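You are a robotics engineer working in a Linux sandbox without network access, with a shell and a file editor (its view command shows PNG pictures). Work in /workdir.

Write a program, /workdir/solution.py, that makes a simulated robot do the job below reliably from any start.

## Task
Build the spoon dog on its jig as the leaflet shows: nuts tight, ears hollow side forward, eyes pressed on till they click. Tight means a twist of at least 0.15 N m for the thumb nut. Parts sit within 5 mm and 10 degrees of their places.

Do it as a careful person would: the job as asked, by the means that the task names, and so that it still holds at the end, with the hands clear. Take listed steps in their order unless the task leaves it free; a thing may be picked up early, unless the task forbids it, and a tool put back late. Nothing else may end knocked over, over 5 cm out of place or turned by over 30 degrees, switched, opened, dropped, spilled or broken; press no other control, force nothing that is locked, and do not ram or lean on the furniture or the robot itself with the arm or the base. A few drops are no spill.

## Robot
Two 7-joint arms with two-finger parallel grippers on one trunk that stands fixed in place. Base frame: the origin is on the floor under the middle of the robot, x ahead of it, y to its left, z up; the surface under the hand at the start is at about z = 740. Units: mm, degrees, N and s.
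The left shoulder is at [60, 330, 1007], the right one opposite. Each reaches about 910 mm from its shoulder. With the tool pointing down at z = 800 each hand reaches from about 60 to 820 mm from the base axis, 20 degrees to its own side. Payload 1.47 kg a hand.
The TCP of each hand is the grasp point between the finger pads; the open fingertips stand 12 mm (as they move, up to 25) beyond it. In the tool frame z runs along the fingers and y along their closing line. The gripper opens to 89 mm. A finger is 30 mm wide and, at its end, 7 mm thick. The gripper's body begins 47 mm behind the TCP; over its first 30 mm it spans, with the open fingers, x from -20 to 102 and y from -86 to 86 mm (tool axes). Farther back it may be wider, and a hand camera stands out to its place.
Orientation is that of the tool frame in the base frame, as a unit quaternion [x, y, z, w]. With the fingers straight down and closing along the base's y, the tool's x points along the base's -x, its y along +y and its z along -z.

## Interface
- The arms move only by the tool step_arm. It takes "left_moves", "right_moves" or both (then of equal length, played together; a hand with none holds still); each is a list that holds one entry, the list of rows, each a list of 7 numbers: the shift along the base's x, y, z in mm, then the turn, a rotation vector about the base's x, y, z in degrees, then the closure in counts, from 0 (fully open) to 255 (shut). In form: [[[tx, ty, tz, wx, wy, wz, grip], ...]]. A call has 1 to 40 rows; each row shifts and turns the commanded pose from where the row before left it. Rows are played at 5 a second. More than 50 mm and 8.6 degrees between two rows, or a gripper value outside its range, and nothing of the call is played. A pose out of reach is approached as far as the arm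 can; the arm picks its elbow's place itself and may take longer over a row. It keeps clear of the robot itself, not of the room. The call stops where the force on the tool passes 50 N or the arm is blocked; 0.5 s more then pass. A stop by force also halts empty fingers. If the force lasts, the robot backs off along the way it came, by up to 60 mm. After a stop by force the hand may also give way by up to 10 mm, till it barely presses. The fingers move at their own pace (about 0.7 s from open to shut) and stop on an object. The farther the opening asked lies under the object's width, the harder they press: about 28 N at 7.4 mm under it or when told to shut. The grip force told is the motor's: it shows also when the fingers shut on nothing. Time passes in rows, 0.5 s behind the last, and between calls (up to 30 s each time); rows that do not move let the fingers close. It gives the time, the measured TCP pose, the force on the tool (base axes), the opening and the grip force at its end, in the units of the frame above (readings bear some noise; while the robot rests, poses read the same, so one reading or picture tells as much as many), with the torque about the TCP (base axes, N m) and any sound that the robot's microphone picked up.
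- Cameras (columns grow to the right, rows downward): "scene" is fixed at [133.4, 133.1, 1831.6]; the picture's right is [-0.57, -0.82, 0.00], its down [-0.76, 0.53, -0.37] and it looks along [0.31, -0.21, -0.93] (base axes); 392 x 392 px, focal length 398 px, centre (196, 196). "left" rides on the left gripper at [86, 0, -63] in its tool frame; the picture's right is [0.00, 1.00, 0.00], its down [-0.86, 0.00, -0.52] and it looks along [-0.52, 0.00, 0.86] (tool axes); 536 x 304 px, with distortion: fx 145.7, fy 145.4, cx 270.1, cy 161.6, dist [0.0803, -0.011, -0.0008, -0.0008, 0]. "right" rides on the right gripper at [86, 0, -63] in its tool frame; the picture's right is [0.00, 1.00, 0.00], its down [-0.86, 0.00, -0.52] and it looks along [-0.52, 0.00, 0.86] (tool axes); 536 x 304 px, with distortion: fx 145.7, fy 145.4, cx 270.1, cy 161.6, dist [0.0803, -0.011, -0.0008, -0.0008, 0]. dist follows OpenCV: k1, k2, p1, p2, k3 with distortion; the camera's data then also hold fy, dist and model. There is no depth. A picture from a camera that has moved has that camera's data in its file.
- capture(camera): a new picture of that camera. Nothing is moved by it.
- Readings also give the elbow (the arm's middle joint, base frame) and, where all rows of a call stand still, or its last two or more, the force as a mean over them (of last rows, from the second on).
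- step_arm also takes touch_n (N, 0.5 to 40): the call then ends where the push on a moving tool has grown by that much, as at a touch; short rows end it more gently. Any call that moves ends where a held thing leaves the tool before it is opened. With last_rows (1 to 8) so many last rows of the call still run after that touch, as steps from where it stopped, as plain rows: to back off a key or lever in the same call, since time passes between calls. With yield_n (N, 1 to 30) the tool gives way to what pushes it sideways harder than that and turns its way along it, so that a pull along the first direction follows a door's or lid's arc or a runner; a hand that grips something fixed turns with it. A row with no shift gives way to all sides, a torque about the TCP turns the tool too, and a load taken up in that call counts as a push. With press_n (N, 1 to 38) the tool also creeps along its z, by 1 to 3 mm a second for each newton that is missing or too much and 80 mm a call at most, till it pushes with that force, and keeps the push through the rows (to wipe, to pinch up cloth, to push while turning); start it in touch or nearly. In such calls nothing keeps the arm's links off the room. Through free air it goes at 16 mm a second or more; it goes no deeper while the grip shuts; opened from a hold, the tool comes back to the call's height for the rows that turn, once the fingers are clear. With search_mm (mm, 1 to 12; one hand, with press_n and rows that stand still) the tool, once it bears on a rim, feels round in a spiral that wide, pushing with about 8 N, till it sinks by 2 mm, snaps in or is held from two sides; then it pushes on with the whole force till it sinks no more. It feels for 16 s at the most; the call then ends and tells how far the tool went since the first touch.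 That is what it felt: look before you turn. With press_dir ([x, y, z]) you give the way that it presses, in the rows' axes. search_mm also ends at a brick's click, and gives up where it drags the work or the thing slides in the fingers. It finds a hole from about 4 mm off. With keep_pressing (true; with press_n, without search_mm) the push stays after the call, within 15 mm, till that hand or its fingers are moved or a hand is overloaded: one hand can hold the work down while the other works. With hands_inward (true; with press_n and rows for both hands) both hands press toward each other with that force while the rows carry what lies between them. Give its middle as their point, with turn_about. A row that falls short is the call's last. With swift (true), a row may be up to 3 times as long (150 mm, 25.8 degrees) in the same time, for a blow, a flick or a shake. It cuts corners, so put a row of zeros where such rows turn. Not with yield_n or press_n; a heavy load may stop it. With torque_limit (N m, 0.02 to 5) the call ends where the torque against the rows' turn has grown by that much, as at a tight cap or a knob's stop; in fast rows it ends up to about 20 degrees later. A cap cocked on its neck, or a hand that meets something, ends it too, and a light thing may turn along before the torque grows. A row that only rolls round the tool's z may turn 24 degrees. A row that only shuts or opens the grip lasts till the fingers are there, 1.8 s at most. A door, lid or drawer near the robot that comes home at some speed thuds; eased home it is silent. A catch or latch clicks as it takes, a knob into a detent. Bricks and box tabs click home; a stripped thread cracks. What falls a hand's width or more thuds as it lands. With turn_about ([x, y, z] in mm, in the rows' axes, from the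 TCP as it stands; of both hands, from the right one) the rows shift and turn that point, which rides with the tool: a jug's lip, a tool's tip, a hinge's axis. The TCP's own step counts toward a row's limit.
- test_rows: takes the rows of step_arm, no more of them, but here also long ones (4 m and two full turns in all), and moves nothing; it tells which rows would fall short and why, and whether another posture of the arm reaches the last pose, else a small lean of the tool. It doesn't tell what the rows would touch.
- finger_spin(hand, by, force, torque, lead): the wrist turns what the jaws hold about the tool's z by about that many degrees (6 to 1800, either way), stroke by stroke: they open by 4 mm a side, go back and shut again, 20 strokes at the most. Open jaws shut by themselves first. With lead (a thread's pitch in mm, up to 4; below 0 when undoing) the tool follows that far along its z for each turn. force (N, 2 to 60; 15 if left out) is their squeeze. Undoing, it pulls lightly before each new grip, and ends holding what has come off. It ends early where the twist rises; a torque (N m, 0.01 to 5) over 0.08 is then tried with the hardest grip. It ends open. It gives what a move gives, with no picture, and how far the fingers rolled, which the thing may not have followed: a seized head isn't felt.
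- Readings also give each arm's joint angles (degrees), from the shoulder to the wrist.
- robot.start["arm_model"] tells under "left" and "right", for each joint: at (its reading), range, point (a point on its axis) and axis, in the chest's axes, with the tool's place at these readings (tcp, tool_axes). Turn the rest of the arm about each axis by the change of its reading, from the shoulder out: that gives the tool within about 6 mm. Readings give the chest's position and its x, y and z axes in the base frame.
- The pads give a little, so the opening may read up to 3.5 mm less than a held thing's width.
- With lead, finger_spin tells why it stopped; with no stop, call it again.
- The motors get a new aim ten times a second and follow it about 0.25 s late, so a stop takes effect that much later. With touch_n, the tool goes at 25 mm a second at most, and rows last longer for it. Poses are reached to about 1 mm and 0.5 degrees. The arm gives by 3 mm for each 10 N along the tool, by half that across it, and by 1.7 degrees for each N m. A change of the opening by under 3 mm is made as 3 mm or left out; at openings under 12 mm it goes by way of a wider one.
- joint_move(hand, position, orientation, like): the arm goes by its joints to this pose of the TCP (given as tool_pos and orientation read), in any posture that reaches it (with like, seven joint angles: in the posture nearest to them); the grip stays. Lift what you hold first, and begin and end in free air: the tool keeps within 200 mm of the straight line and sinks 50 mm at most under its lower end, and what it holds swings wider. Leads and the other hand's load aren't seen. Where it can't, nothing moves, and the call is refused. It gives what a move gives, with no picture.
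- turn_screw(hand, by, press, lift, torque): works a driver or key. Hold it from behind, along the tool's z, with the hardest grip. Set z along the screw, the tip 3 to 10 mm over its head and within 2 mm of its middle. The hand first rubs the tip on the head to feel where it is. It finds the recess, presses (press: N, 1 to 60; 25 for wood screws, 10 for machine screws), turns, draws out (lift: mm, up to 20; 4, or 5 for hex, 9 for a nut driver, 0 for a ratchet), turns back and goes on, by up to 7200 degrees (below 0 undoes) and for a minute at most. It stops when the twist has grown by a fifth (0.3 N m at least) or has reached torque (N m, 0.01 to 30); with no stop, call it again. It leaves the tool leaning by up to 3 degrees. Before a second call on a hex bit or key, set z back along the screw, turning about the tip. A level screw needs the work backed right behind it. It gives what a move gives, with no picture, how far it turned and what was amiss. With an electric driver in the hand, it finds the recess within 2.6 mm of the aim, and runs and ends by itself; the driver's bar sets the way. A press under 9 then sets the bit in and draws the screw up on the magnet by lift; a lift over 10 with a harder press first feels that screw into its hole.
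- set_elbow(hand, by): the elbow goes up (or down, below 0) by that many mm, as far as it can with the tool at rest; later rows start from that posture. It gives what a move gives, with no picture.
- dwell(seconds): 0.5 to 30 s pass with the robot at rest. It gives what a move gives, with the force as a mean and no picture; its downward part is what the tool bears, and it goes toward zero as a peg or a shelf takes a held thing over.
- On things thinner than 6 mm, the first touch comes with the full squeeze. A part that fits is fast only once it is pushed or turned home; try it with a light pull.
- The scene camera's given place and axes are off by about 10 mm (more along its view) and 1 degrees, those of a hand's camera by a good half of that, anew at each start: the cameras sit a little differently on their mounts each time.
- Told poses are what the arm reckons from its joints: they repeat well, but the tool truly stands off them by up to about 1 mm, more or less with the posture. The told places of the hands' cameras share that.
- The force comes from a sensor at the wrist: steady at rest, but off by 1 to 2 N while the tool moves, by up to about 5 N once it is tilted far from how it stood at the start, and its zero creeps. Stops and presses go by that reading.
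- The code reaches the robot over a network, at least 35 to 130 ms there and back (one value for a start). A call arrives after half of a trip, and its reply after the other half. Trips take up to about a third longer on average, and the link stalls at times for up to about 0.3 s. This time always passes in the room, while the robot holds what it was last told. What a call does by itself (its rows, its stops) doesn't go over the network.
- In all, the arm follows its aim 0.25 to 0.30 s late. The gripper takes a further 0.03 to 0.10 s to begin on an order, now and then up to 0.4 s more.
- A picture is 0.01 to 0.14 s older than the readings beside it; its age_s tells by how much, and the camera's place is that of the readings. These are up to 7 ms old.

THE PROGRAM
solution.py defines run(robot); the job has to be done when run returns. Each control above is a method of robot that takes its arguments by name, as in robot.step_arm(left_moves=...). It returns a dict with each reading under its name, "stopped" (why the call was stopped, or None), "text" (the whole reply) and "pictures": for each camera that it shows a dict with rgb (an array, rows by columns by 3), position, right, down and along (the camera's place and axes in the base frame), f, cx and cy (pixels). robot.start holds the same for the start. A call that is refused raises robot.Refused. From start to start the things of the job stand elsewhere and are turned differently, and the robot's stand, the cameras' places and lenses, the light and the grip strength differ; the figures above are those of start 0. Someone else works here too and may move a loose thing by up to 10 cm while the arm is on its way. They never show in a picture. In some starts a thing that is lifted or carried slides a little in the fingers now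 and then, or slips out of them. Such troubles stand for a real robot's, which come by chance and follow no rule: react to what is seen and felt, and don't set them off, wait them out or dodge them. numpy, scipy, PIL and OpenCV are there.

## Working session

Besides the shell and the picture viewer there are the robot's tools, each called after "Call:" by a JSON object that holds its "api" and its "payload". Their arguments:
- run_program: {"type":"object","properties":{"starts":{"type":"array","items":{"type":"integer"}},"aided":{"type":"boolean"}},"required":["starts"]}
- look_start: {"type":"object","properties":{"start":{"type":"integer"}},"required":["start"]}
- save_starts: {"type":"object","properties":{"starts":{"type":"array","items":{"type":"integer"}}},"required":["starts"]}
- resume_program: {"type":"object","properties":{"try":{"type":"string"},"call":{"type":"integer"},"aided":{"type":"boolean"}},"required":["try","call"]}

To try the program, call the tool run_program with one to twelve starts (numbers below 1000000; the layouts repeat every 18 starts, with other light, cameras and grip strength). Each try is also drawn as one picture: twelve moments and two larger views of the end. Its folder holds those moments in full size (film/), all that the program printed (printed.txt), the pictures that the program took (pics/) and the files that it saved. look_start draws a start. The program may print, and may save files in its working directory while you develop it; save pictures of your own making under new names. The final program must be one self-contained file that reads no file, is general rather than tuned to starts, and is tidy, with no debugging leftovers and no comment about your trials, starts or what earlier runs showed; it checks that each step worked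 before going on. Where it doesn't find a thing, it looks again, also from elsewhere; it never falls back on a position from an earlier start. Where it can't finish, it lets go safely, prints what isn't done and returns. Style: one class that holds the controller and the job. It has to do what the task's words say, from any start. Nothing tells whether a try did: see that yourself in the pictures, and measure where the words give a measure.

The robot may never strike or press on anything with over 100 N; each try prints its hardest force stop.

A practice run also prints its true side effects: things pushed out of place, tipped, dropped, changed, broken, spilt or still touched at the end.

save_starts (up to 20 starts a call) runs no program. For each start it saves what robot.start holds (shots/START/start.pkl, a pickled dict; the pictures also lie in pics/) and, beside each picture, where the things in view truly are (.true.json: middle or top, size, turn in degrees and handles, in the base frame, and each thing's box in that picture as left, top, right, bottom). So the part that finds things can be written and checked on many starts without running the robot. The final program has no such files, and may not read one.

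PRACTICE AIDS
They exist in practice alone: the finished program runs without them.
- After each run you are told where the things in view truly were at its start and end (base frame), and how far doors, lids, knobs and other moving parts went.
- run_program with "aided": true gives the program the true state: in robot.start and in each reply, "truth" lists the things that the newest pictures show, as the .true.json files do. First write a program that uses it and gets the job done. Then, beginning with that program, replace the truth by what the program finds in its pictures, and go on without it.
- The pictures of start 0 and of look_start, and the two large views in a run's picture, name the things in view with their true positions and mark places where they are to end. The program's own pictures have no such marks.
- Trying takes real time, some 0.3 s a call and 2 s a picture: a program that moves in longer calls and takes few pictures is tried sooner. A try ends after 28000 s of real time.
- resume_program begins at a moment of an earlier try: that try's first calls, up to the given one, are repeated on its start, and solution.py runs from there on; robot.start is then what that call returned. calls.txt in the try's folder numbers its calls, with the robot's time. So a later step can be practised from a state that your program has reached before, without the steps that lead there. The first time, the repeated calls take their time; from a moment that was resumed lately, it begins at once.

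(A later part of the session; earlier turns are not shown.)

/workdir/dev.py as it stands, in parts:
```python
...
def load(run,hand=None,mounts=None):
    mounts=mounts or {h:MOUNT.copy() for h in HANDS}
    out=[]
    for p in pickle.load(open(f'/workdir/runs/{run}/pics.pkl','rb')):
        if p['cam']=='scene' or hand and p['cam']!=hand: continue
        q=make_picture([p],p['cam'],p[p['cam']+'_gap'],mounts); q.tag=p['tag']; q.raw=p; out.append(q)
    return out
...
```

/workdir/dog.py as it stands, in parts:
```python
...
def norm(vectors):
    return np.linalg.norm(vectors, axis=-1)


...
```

```bash
cd /workdir; export OPENBLAS_NUM_THREADS=1 OMP_NUM_THREADS=1; cat tmp/e1.py; ./py tmp/e1.py 057 158,159,160,161,162,163 "[(520,240,912),(570,140,912),(470,240,912),(470,290,912),(520,141,912),(469,241,912)]" 3; cp tmp/v.png tmp/va.png; ./py tmp/e1.py 057 164,165,166,167,168,169 "[(570,190,912),(620,190,912),(620,291,912),(570,140,912),(620,190,912),(520,291,912)]" 3; cp tmp/v.png tmp/vb.png
```

```text
import sys,glob,cv2,numpy as np,json
# crops of the head from the last pictures of each final-file run
run=sys.argv[1]; starts=sys.argv[2].split(','); heads=eval(sys.argv[3])
rows=[]
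for s,head in zip(starts,heads):
    d=f'/workdir/runs/{run}_start{s}/pics/'
    fs=sorted([f for f in glob.glob(d+'*.png')],key=lambda f:int(f.split('/')[-1].split('_')[0]))
    seen=[];row=[]
    for f in fs[::-1]:
        j=json.load(open(f[:-4]+'.json'))
        p=np.array(j['position'])
        if any(np.linalg.norm(p-q)<5 for q in seen): continue
        seen.append(p)
        R=np.array([j['right'],j['down'],j['along']]); c=R@(np.array(head)-p)
        x,y=c[0]/c[2],c[1]/c[2]; r2=x*x+y*y; k=1+.0803*r2-.011*r2*r2
        u,v=j['cx']+j['f']*x*k,j['cy']+j['f']*y*k
        h=int(55*j['f']/c[2])
        im=cv2.imread(f); im=cv2.getRectSubPix(im,(2*h,2*h),(u,v))
        im=np.clip(255*(im/255.)**.65,0,255).astype(np.uint8)
        im=cv2.resize(im,(300,300),interpolation=cv2.INTER_CUBIC); cv2.putText(im,s,(5,16),0,.6,(0,255,255),2)
        row.append(im)
        if len(row)==int(sys.argv[4]): break
    rows.append(np.hstack(row))
while len(rows)%2: rows.append(0*rows[0])
cv2.imwrite('/workdir/tmp/v.png',np.vstack([np.hstack(rows[i:i+2]) for i in range(0,len(rows),2)]))Traceback (most recent call last):
  File "/workdir/tmp/e1.py", line 18, in <module>
    im=cv2.imread(f); im=cv2.getRectSubPix(im,(2*h,2*h),(u,v))
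                         ~~~~~~~~~~~~~~~~~^^^^^^^^^^^^^^^^^^^^
cv2.error: OpenCV(4.12.0) /io/opencv/modules/core/src/matrix.cpp:246: error: (-215:Assertion failed) s >= 0 in function 'setSize'
```

View /workdir/tmp/va.png

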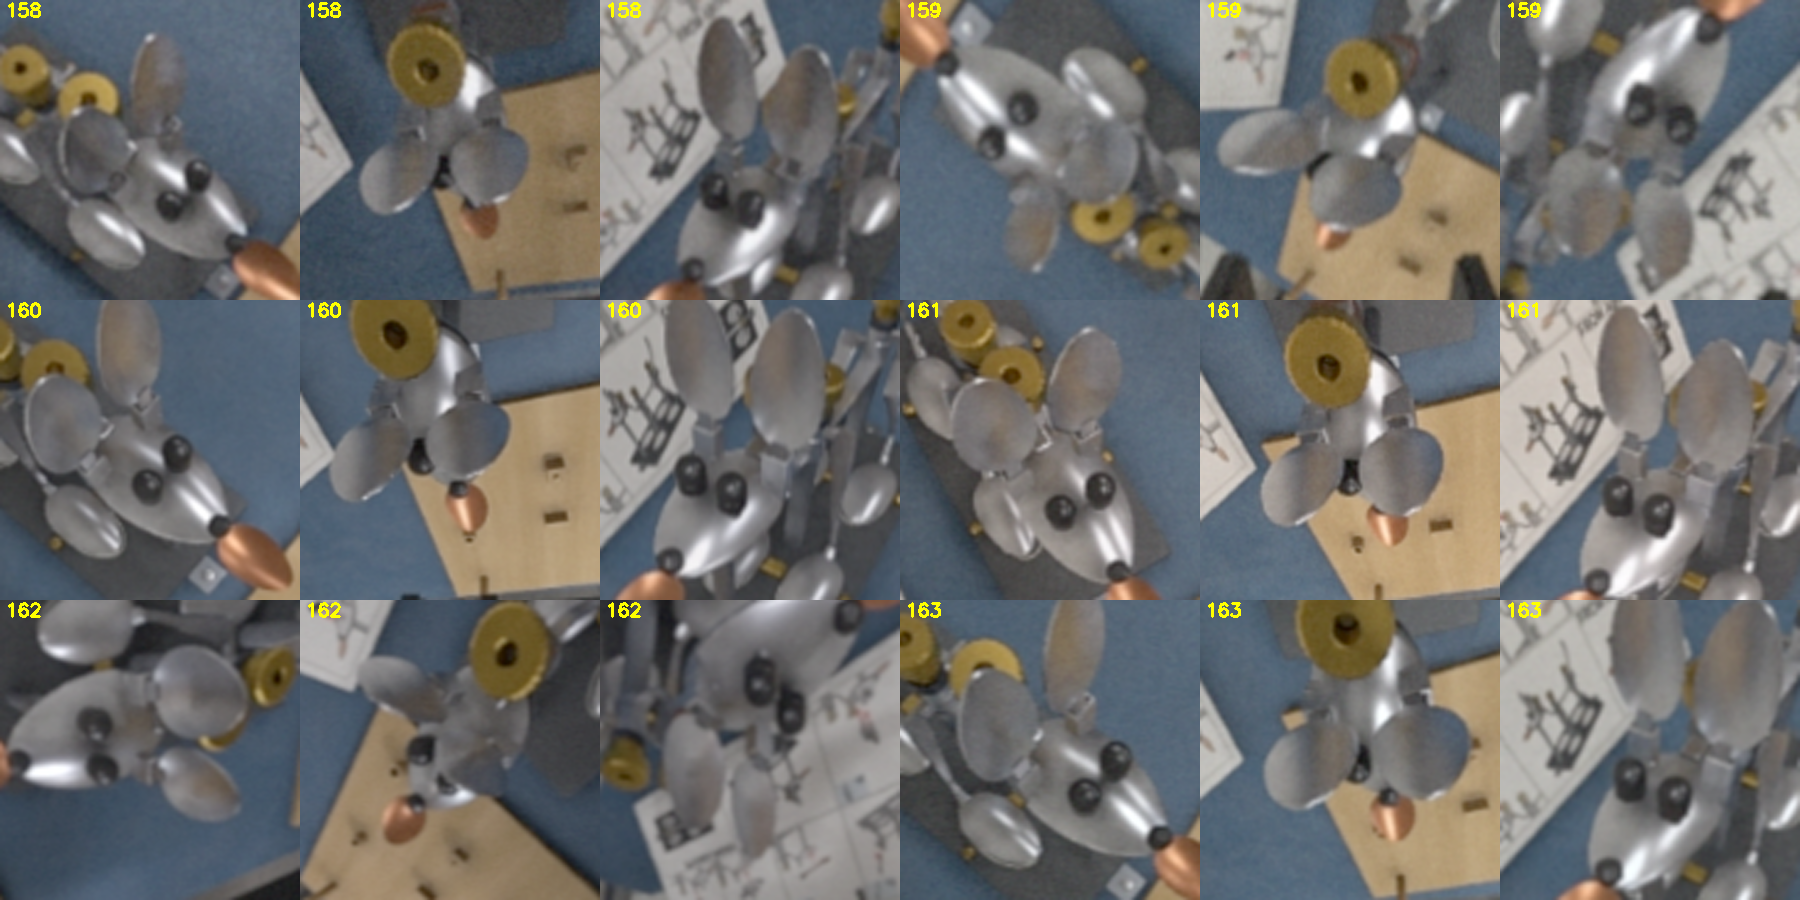

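View /workdir/tmp/vb.png

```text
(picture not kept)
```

View /workdir/runs/057_start166/film.png

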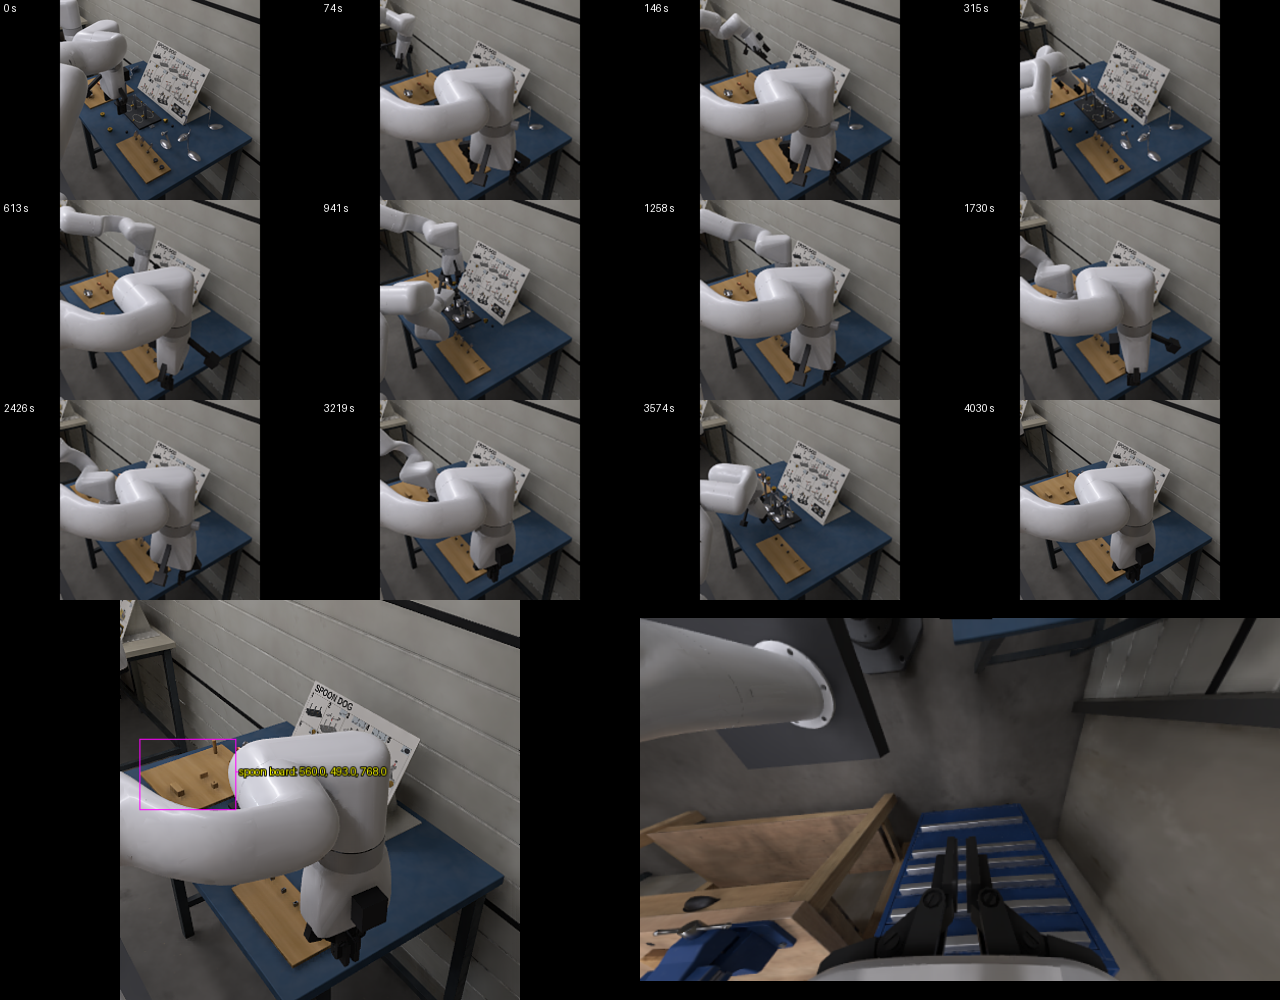

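```bash
cd /workdir; export OPENBLAS_NUM_THREADS=1 OMP_NUM_THREADS=1; ./py tmp/e1.py 057 164,165,167,168,169 "[(570,190,912),(620,190,912),(570,140,912),(620,190,912),(520,291,912)]" 3; cp tmp/v.png tmp/vb.png; cat tmp/v1.py; ls runs/057_start166/pics | tail -30 | tr '\n' ' '; tail -5 runs/057_start166/calls.txt
```

```text
import sys,glob,cv2,numpy as np,json
run=sys.argv[1]; ims=[]
caps=[int(l.split()[0]) for l in open(f'/workdir/runs/{run}/calls.txt') if 'capture' in l]
fs=sorted([f for f in glob.glob(f'/workdir/runs/{run}/pics/*.png') if '/000_' not in f],key=lambda f:int(f.split('/')[-1].split('_')[0]))
print(len(caps),len(fs))
for n in sys.argv[2:]:
    f=fs[caps.index(int(n))]; im=cv2.imread(f)
    im=np.clip(255*(im/255.)**.7,0,255).astype(np.uint8); j=json.load(open(f[:-4]+'.json'))
    cv2.putText(im,n+' '+f.split('/')[-1],(5,14),0,.5,(0,255,255)); ims.append(im); print(n,f.split('/')[-1],np.round(j['position']),np.round(j['along'],2))
while len(ims)%2: ims.append(0*ims[0])
cv2.imwrite('/workdir/tmp/v.png',np.vstack([np.hstack(ims[i:i+2]) for i in range(0,len(ims),2)]))
960_left.json 960_left.png 962_left.json 962_left.png 963_left.json 963_left.png 966_left.json 966_left.png 968_left.json 968_left.png 969_left.json 969_left.png 971_left.json 971_left.png 981_left.json 981_left.png 982_left.json 982_left.png 984_left.json 984_left.png 985_left.json 985_left.png 987_left.json 987_left.png 988_left.json 988_left.png 994_right.json 994_right.png 997_right.json 997_right.png 2375 4018.1 s step_arm
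2376 4018.2 s capture
2377 4018.3 s capture
2378 4026.7 s test_rows
2379 4030.3 s step_arm
```

View /workdir/tmp/vb.png

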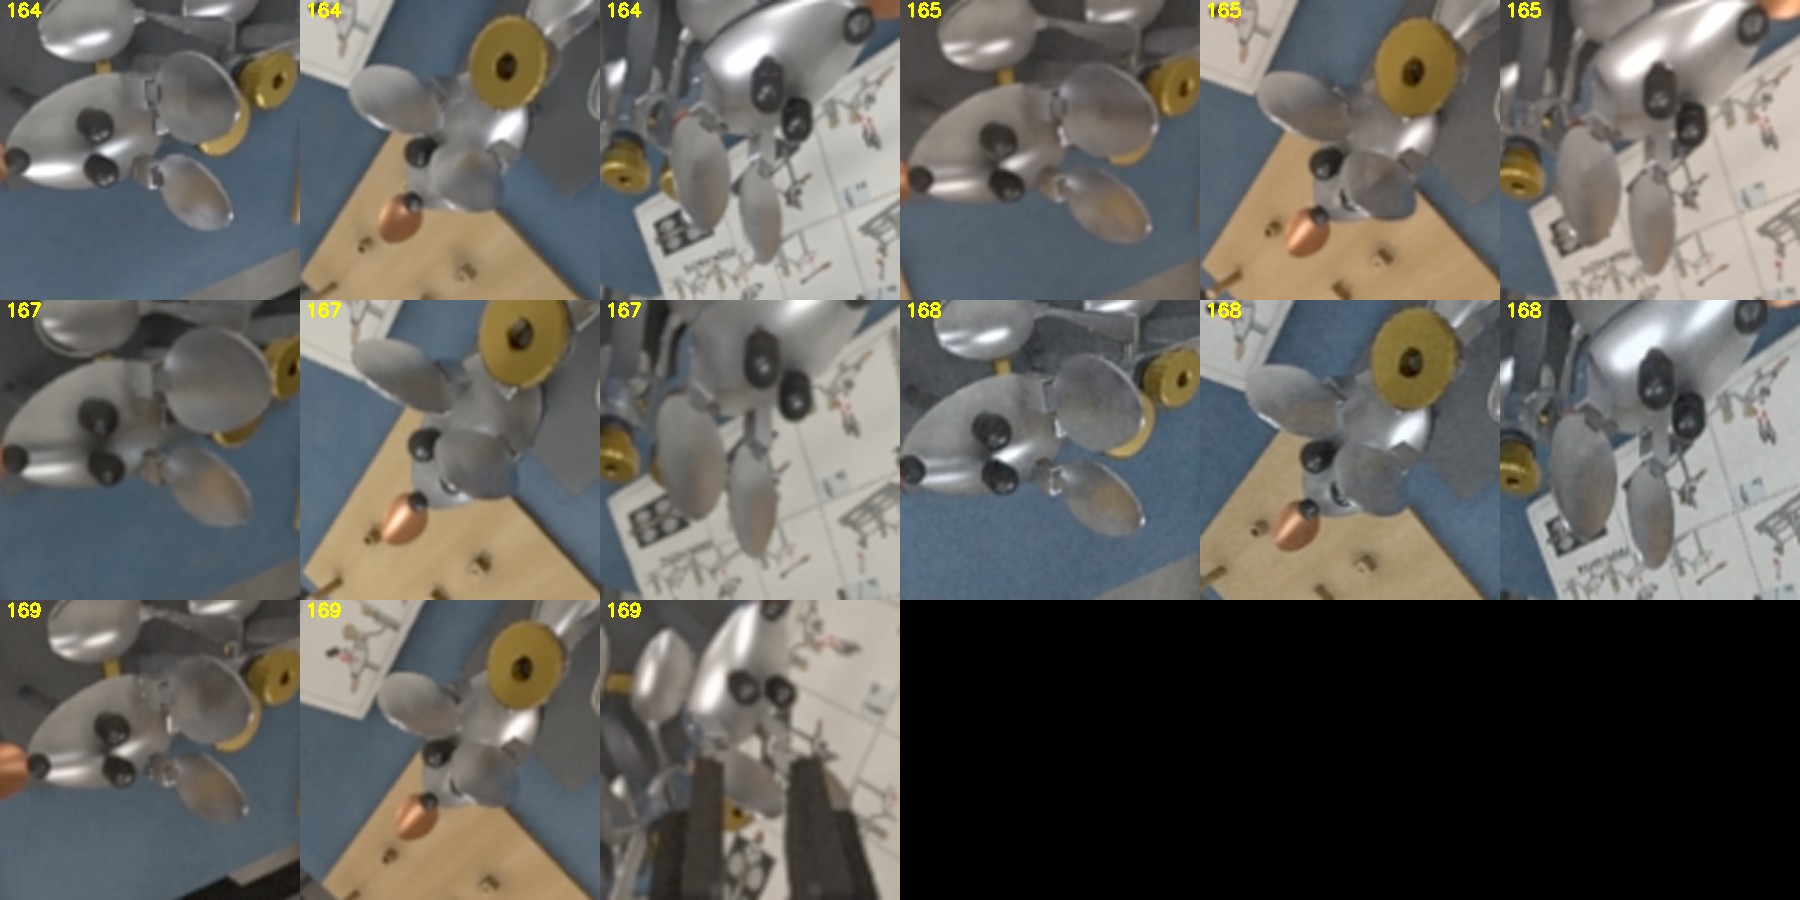

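```bash
cd /workdir; export OPENBLAS_NUM_THREADS=1 OMP_NUM_THREADS=1; c=$(grep capture runs/057_start167/calls.txt | tail -14 | awk '{print $1}' | tr '\n' ' '); echo $c; ./py tmp/v1.py 057_start167 $(echo $c | cut -d' ' -f3,5,7,9,11,14); cp tmp/v.png tmp/va.png; c=$(grep capture runs/057_start166/calls.txt | tail -60 | awk '{print $1}' | tr '\n' ' '); echo $c;  ./py tmp/v1.py 057_start166 $(echo $c | cut -d' ' -f10,20,30,40,50,60); cp tmp/v.png tmp/vb.png
```

```text
1505 1506 1518 1520 1525 1526 1530 1531 1534 1535 1536 1541 1544 1547
514 514
1518 1589_left.png [ 625.   82. 1048.] [-0.51  0.02 -0.86]
1525 1596_right.png [ 490.  -14. 1000.] [ 0.37 -0.31 -0.88]
1530 1601_right.png [ 556. -157. 1019.] [ 0.09  0.51 -0.86]
1534 1605_right.png [ 623.  -28. 1021.] [-0.58 -0.26 -0.77]
1536 1607_right.png [ 623.  -28. 1021.] [-0.58 -0.26 -0.77]
1547 1618_left.png [ 614.  207. 1033.] [-0.58 -0.26 -0.77]
2222 2229 2231 2233 2243 2244 2247 2248 2251 2252 2255 2256 2259 2260 2264 2265 2269 2270 2277 2279 2281 2294 2295 2298 2299 2302 2306 2307 2310 2311 2314 2315 2319 2320 2323 2324 2327 2330 2333 2334 2337 2338 2341 2342 2346 2347 2350 2351 2354 2355 2359 2360 2363 2364 2367 2368 2371 2372 2376 2377
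812 812
2252 2328_left.png [582. 194. 960.] [-0.15 -0.13 -0.98]
2279 2355_right.png [460. 105. 929.] [ 0.8  0.  -0.6]
2311 2387_left.png [540. 236. 867.] [ 0.16 -0.61 -0.78]
2334 2411_left.png [413. 328. 937.] [ 0.4  -0.33 -0.86]
2355 2432_left.png [590.  45. 952.] [ 0.08  0.13 -0.99]
2377 2454_left.png [622. 223. 953.] [-0.39 -0.34 -0.86]
```

View /workdir/tmp/va.png

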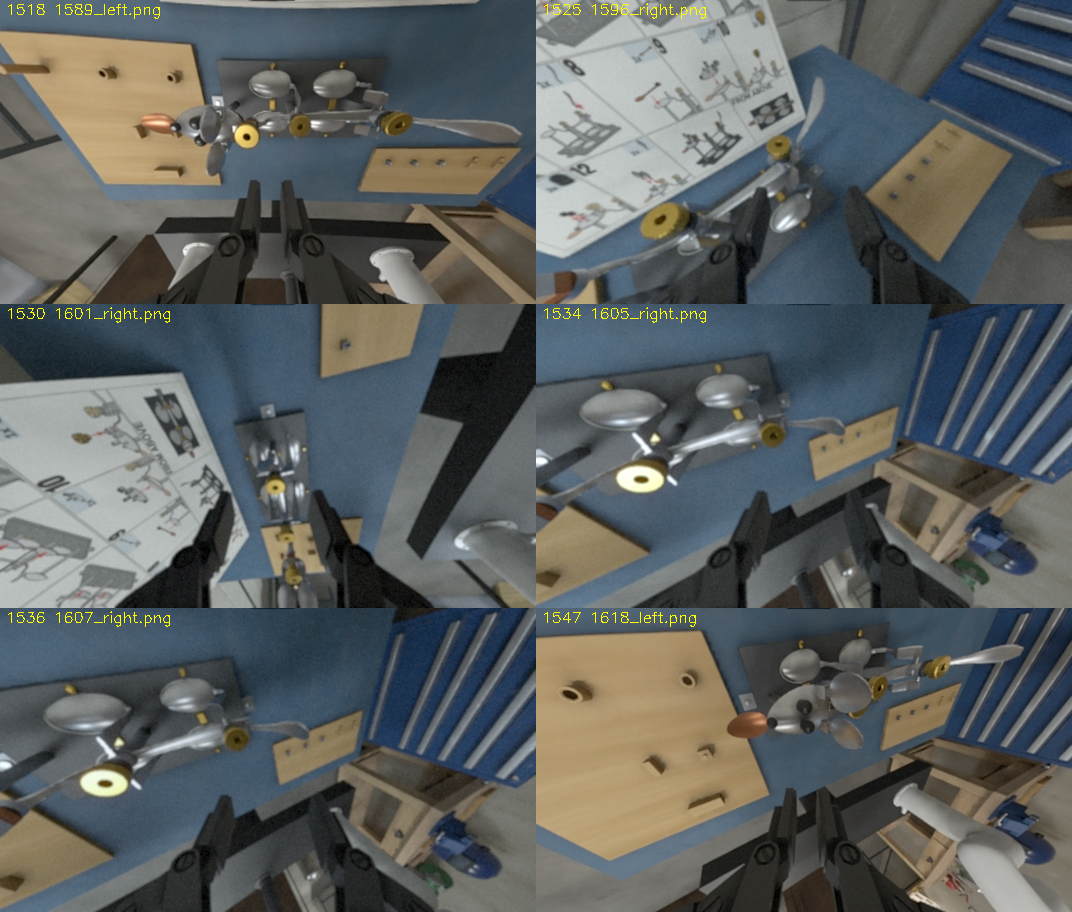

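View /workdir/tmp/vb.png

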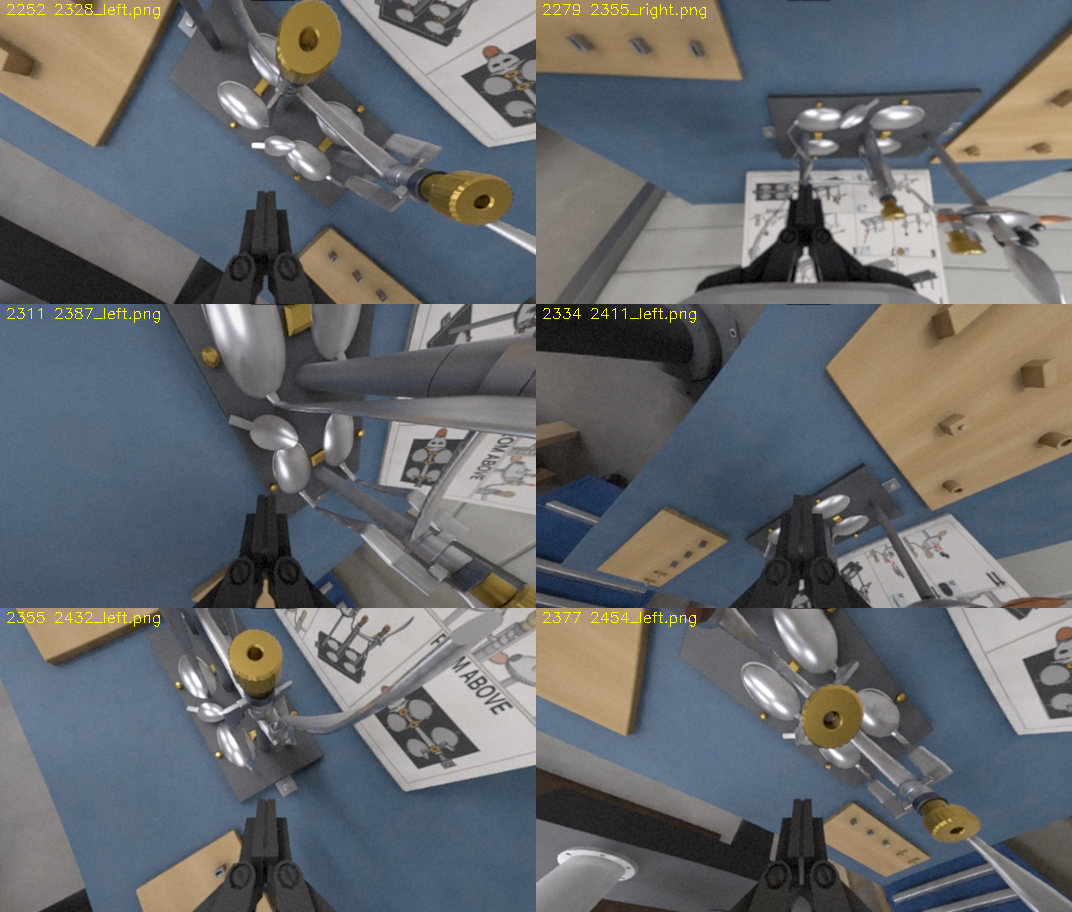

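```bash
cd /workdir; export OPENBLAS_NUM_THREADS=1 OMP_NUM_THREADS=1; cat > tmp/w1.py <<'E'
import sys,glob,cv2,numpy as np,json
run=sys.argv[1]; at=np.array(eval(sys.argv[2]),float); a,b,step=map(int,sys.argv[3:6])
caps=[int(l.split()[0]) for l in open(f'/workdir/runs/{run}/calls.txt') if 'capture' in l]
fs=sorted([f for f in glob.glob(f'/workdir/runs/{run}/pics/*.png') if '/000_' not in f],key=lambda f:int(f.split('/')[-1].split('_')[0]))
g=np.stack(np.meshgrid(np.linspace(130,-130,260),np.linspace(110,-110,220)),-1)
P=np.stack([at[0]+g[...,1],at[1]+g[...,0],np.full(g.shape[:2],at[2])],-1)
ims=[];last=-99
for n,f in zip(caps,fs):
    if not a<=n<=b or n-last<step: continue
    j=json.load(open(f[:-4]+'.json')); p=np.array(j['position']); R=np.array([j['right'],j['down'],j['along']])
    c0=R@(at-p)
    if c0[2]<90 or np.linalg.norm(c0)>290 or abs(c0[0]/c0[2])>1.1 or not -0.8<c0[1]/c0[2]<0.15 or p[0]>at[0]+15: continue
    c=(P-p)@R.T; x,y=c[...,0]/c[...,2],c[...,1]/c[...,2]; r2=x*x+y*y; k=1+.0803*r2-.011*r2*r2
    im=cv2.remap(cv2.imread(f),(j['cx']+j['f']*x*k).astype('f4'),(j['cy']+j['f']*y*k).astype('f4'),cv2.INTER_CUBIC)
    im=np.clip(255*(im/255.)**.7,0,255).astype(np.uint8); cv2.putText(im,str(n),(5,14),0,.5,(0,255,255)); ims.append(im); last=n
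print(len(ims))
while len(ims)%6: ims.append(0*ims[0])
cv2.imwrite('/workdir/tmp/v.png',np.vstack([np.hstack(ims[i:i+6]) for i in range(0,len(ims),6)]))
E
./py tmp/w1.py 057_start166 "(590,200,752)" 1500 2379 22; cp tmp/v.png tmp/va.png
./py tmp/w1.py 057_start167 "(560,60,752)" 1200 1549 12; cp tmp/v.png tmp/vb.png
cat > tmp/w2.py <<'E'
import numpy as np
# end poses of run 057 (x, y, yaw) against the places, which are taken from the jig's position
runs={158:((520,154.5),[(541,72,-87),(498,71,-90),(541,185,-88),(499,185,-90),(520,16,-90),(521,261,-90),(521,244,-91)]),
159:((570,54.5),[(590,-28,-88),(548,-29,-90),(592,84,-90),(548,84,-89),(568,-84,-90),(570,161,-90),(571,144,-90)]),
160:((470,154.5),[(491,72,-86),(448,70,-87),(492,184,-91),(448,184,-90),(471,16,-90),(468,261,-89),(469,244,-90)]),
161:((470,204.5),[(494,118,-98),(447,119,-86),(494,233,-95),(448,235,-91),(470,66,-90),(470,311,-90),(469,295,-90)]),
162:((520,54.5),[(541,-28,-87),(498,-30,-88),(540,85,-89),(497,84,-88),(522,-83,-90),(519,162,-90),(519,145,-90)]),
163:((470,154.5),[(491,73,-87),(448,71,-89),(490,185,-88),(447,184,-89),(471,17,-89),(468,261,-90),(469,245,-89)]),
164:((570,104.5),[(591,23,-87),(548,20,-88),(591,135,-89),(547,134,-88),(572,-33,-90),(571,211,-92),(570,195,-92)]),
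165:((620,104.5),[(641,22,-88),(599,21,-92),(641,135,-88),(597,134,-89),(620,-34,-90),(619,211,-90),(619,194,-90)]),
167:((570,54.5),[(591,-28,-88),(548,-30,-87),(593,84,-93),(np.nan,)*3,(571,-84,-90),(569,162,-90),(569,145,-90)]),
168:((620,104.5),[(641,23,-86),(598,20,-87),(640,135,-88),(598,135,-90),(621,-34,-90),(619,211,-90),(619,195,-90)]),
169:((520,204.5),[(541,122,-88),(498,120,-88),(540,236,-87),(498,234,-89),(521,67,-90),(520,311,-90),(520,295,-89)])}
place=np.array([(22,-83.5),(-22,-83.5),(22,30),(-22,30),(0,-138),(0,107),(0,90)])
for s,(o,r) in runs.items():
    r=np.array(r,float); print(s,'worst mm %.1f'%np.nanmax(np.linalg.norm(r[:,:2]-o-place,axis=1)),'worst deg',np.nanmax(abs(r[:,2]+90)))
E
./py tmp/w2.py
```

```text
27
6
158 worst mm 1.4 worst deg 3.0
159 worst mm 2.2 worst deg 2.0
160 worst mm 2.1 worst deg 4.0
161 worst mm 3.6 worst deg 8.0
162 worst mm 2.1 worst deg 3.0
163 worst mm 2.2 worst deg 3.0
164 worst mm 2.2 worst deg 3.0
165 worst mm 1.4 worst deg 2.0
167 worst mm 1.4 worst deg 3.0
168 worst mm 2.2 worst deg 4.0
169 worst mm 2.5 worst deg 3.0
```

View /workdir/tmp/va.png

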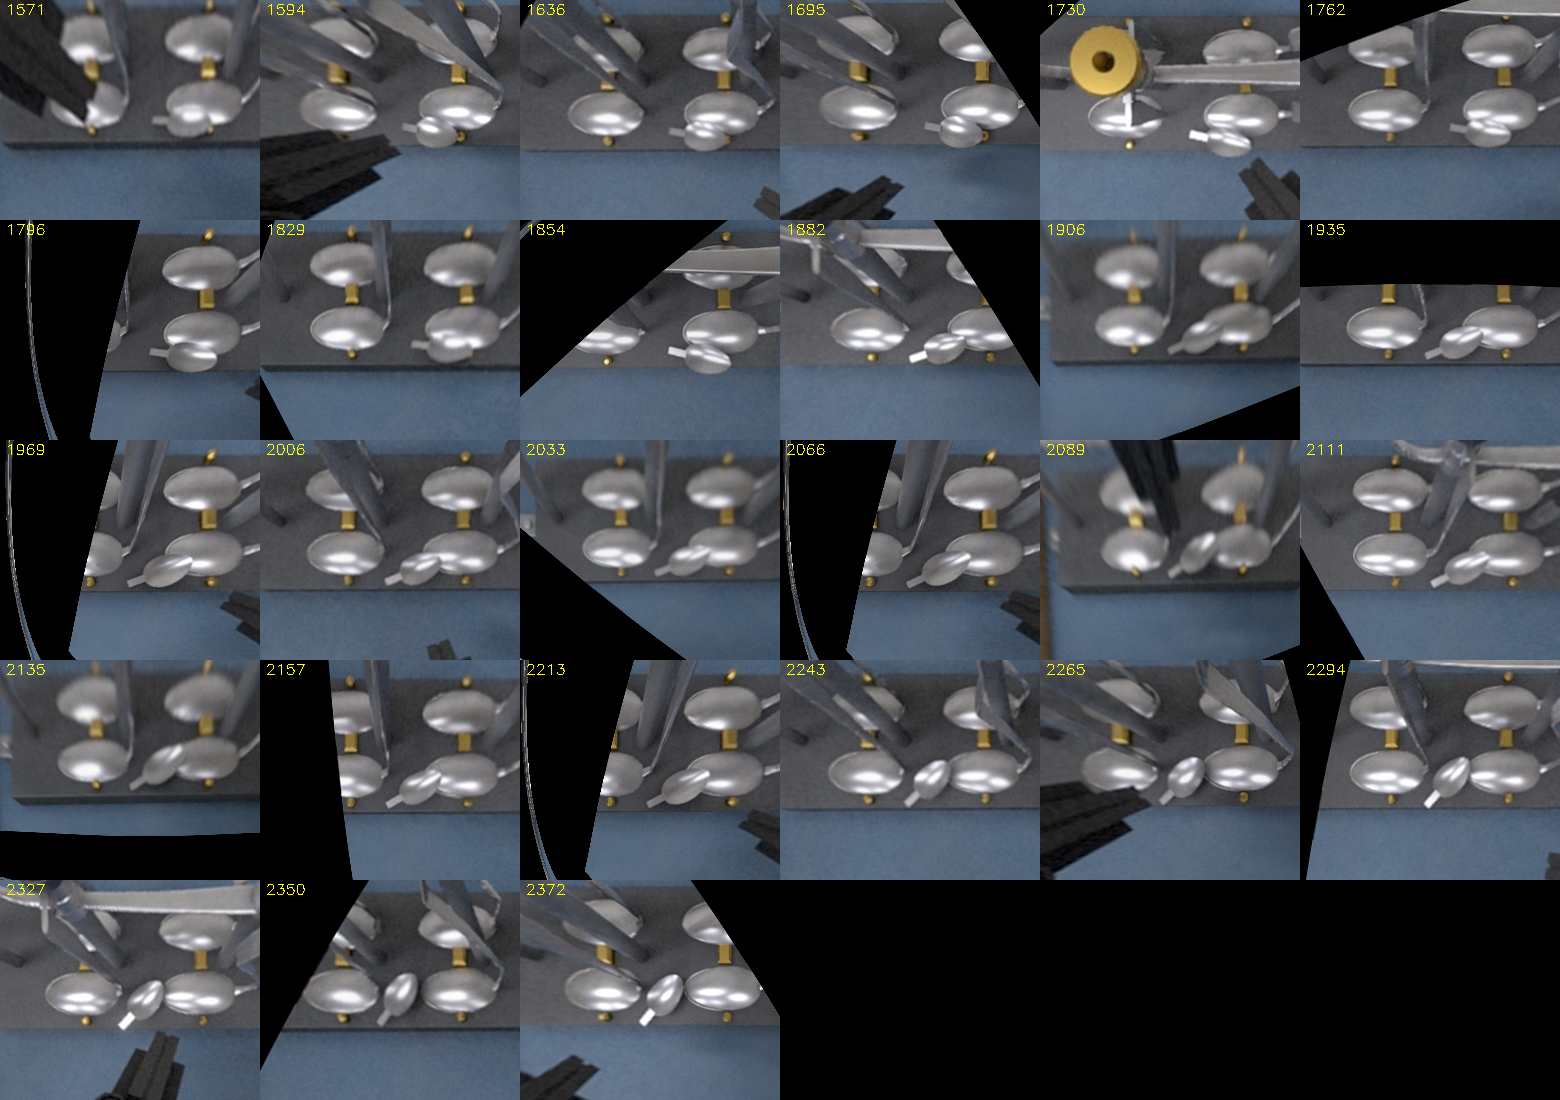

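View /workdir/tmp/vb.png

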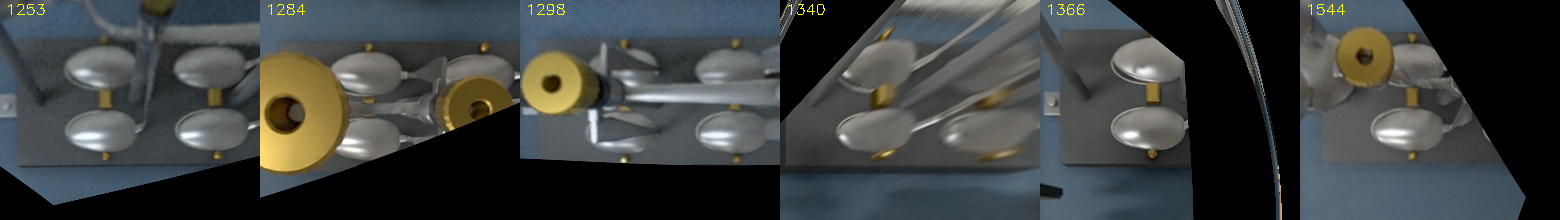

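```bash
cd /workdir; cmp solution.py runs/057_start169/solution.py && cmp solution.py bak/solution_057.py && echo "same as tried"; grep -n "^class \|^def run\|^import\|^from" solution.py; grep -nci "open(\|pickle\|truth\|debug\|trial\|todo" solution.py; awk 'length>120' solution.py | wc -l; grep -n "torque" solution.py; for s in 158 159 160 161 162 163 164 165 166 167 168 169; do echo -n "$s:$(grep -c 'slipped out' runs/057_start$s/printed.txt) "; done; echo
```

```text
same as tried
7:import contextlib
8:import functools
9:import itertools
10:from types import SimpleNamespace
12:import cv2
13:import numpy as np
14:from scipy.ndimage import gaussian_filter, map_coordinates, maximum_filter
15:from scipy.spatial import ConvexHull, cKDTree
16:from scipy.spatial.transform import Rotation, Slerp
1528:class Trouble(Exception):
1532:class Blocked(Trouble):
1536:class Lost(Trouble):
1575:class SpoonDog:
3060:def run(robot):
0
0
2797:            reply = self.call("finger_spin", hand=hand, by=1800, force=20, torque=NUT_TORQUE, lead=PITCH)
2799:            if "torque asked for" in (reply["stopped"] or ""):
158:0 159:1 160:0 161:0 162:0 163:3 164:0 165:0 166:5 167:1 168:1 169:1 
```

```bash
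cd /workdir; grep -n "^NUT_TORQUE\|NUT_TORQUE *[,=]" solution.py; sed -n 2792,2806p solution.py; sed -n 1,6p solution.py
```

```text
1348:NUT_TORQUE, PITCH = 0.25, 1.0
2797:            reply = self.call("finger_spin", hand=hand, by=1800, force=20, torque=NUT_TORQUE, lead=PITCH)
            raise

    def tighten(self, hand):
        """Spins a nut down its stud and tells whether it got tight."""
        for _ in range(5):
            reply = self.call("finger_spin", hand=hand, by=1800, force=20, torque=NUT_TORQUE, lead=PITCH)
            self.grip[hand] = counts(self.gap(hand))
            if "torque asked for" in (reply["stopped"] or ""):
                return True
            if self.gap(hand) < 10:
                break
        return False

    def tighten_again(self, nut):
        """Goes back to a nut on its stud, spins it on and tells whether it got tight."""
"""Builds the spoon dog on its jig with both arms.

Parts are found and measured by fitting the edges of their models to the hand cameras' pictures.
Lengths are in mm and poses are 4 x 4 matrices. The dog's axes, which all part models share, have
x toward the tail, y to the dog's right and z up.
"""
```

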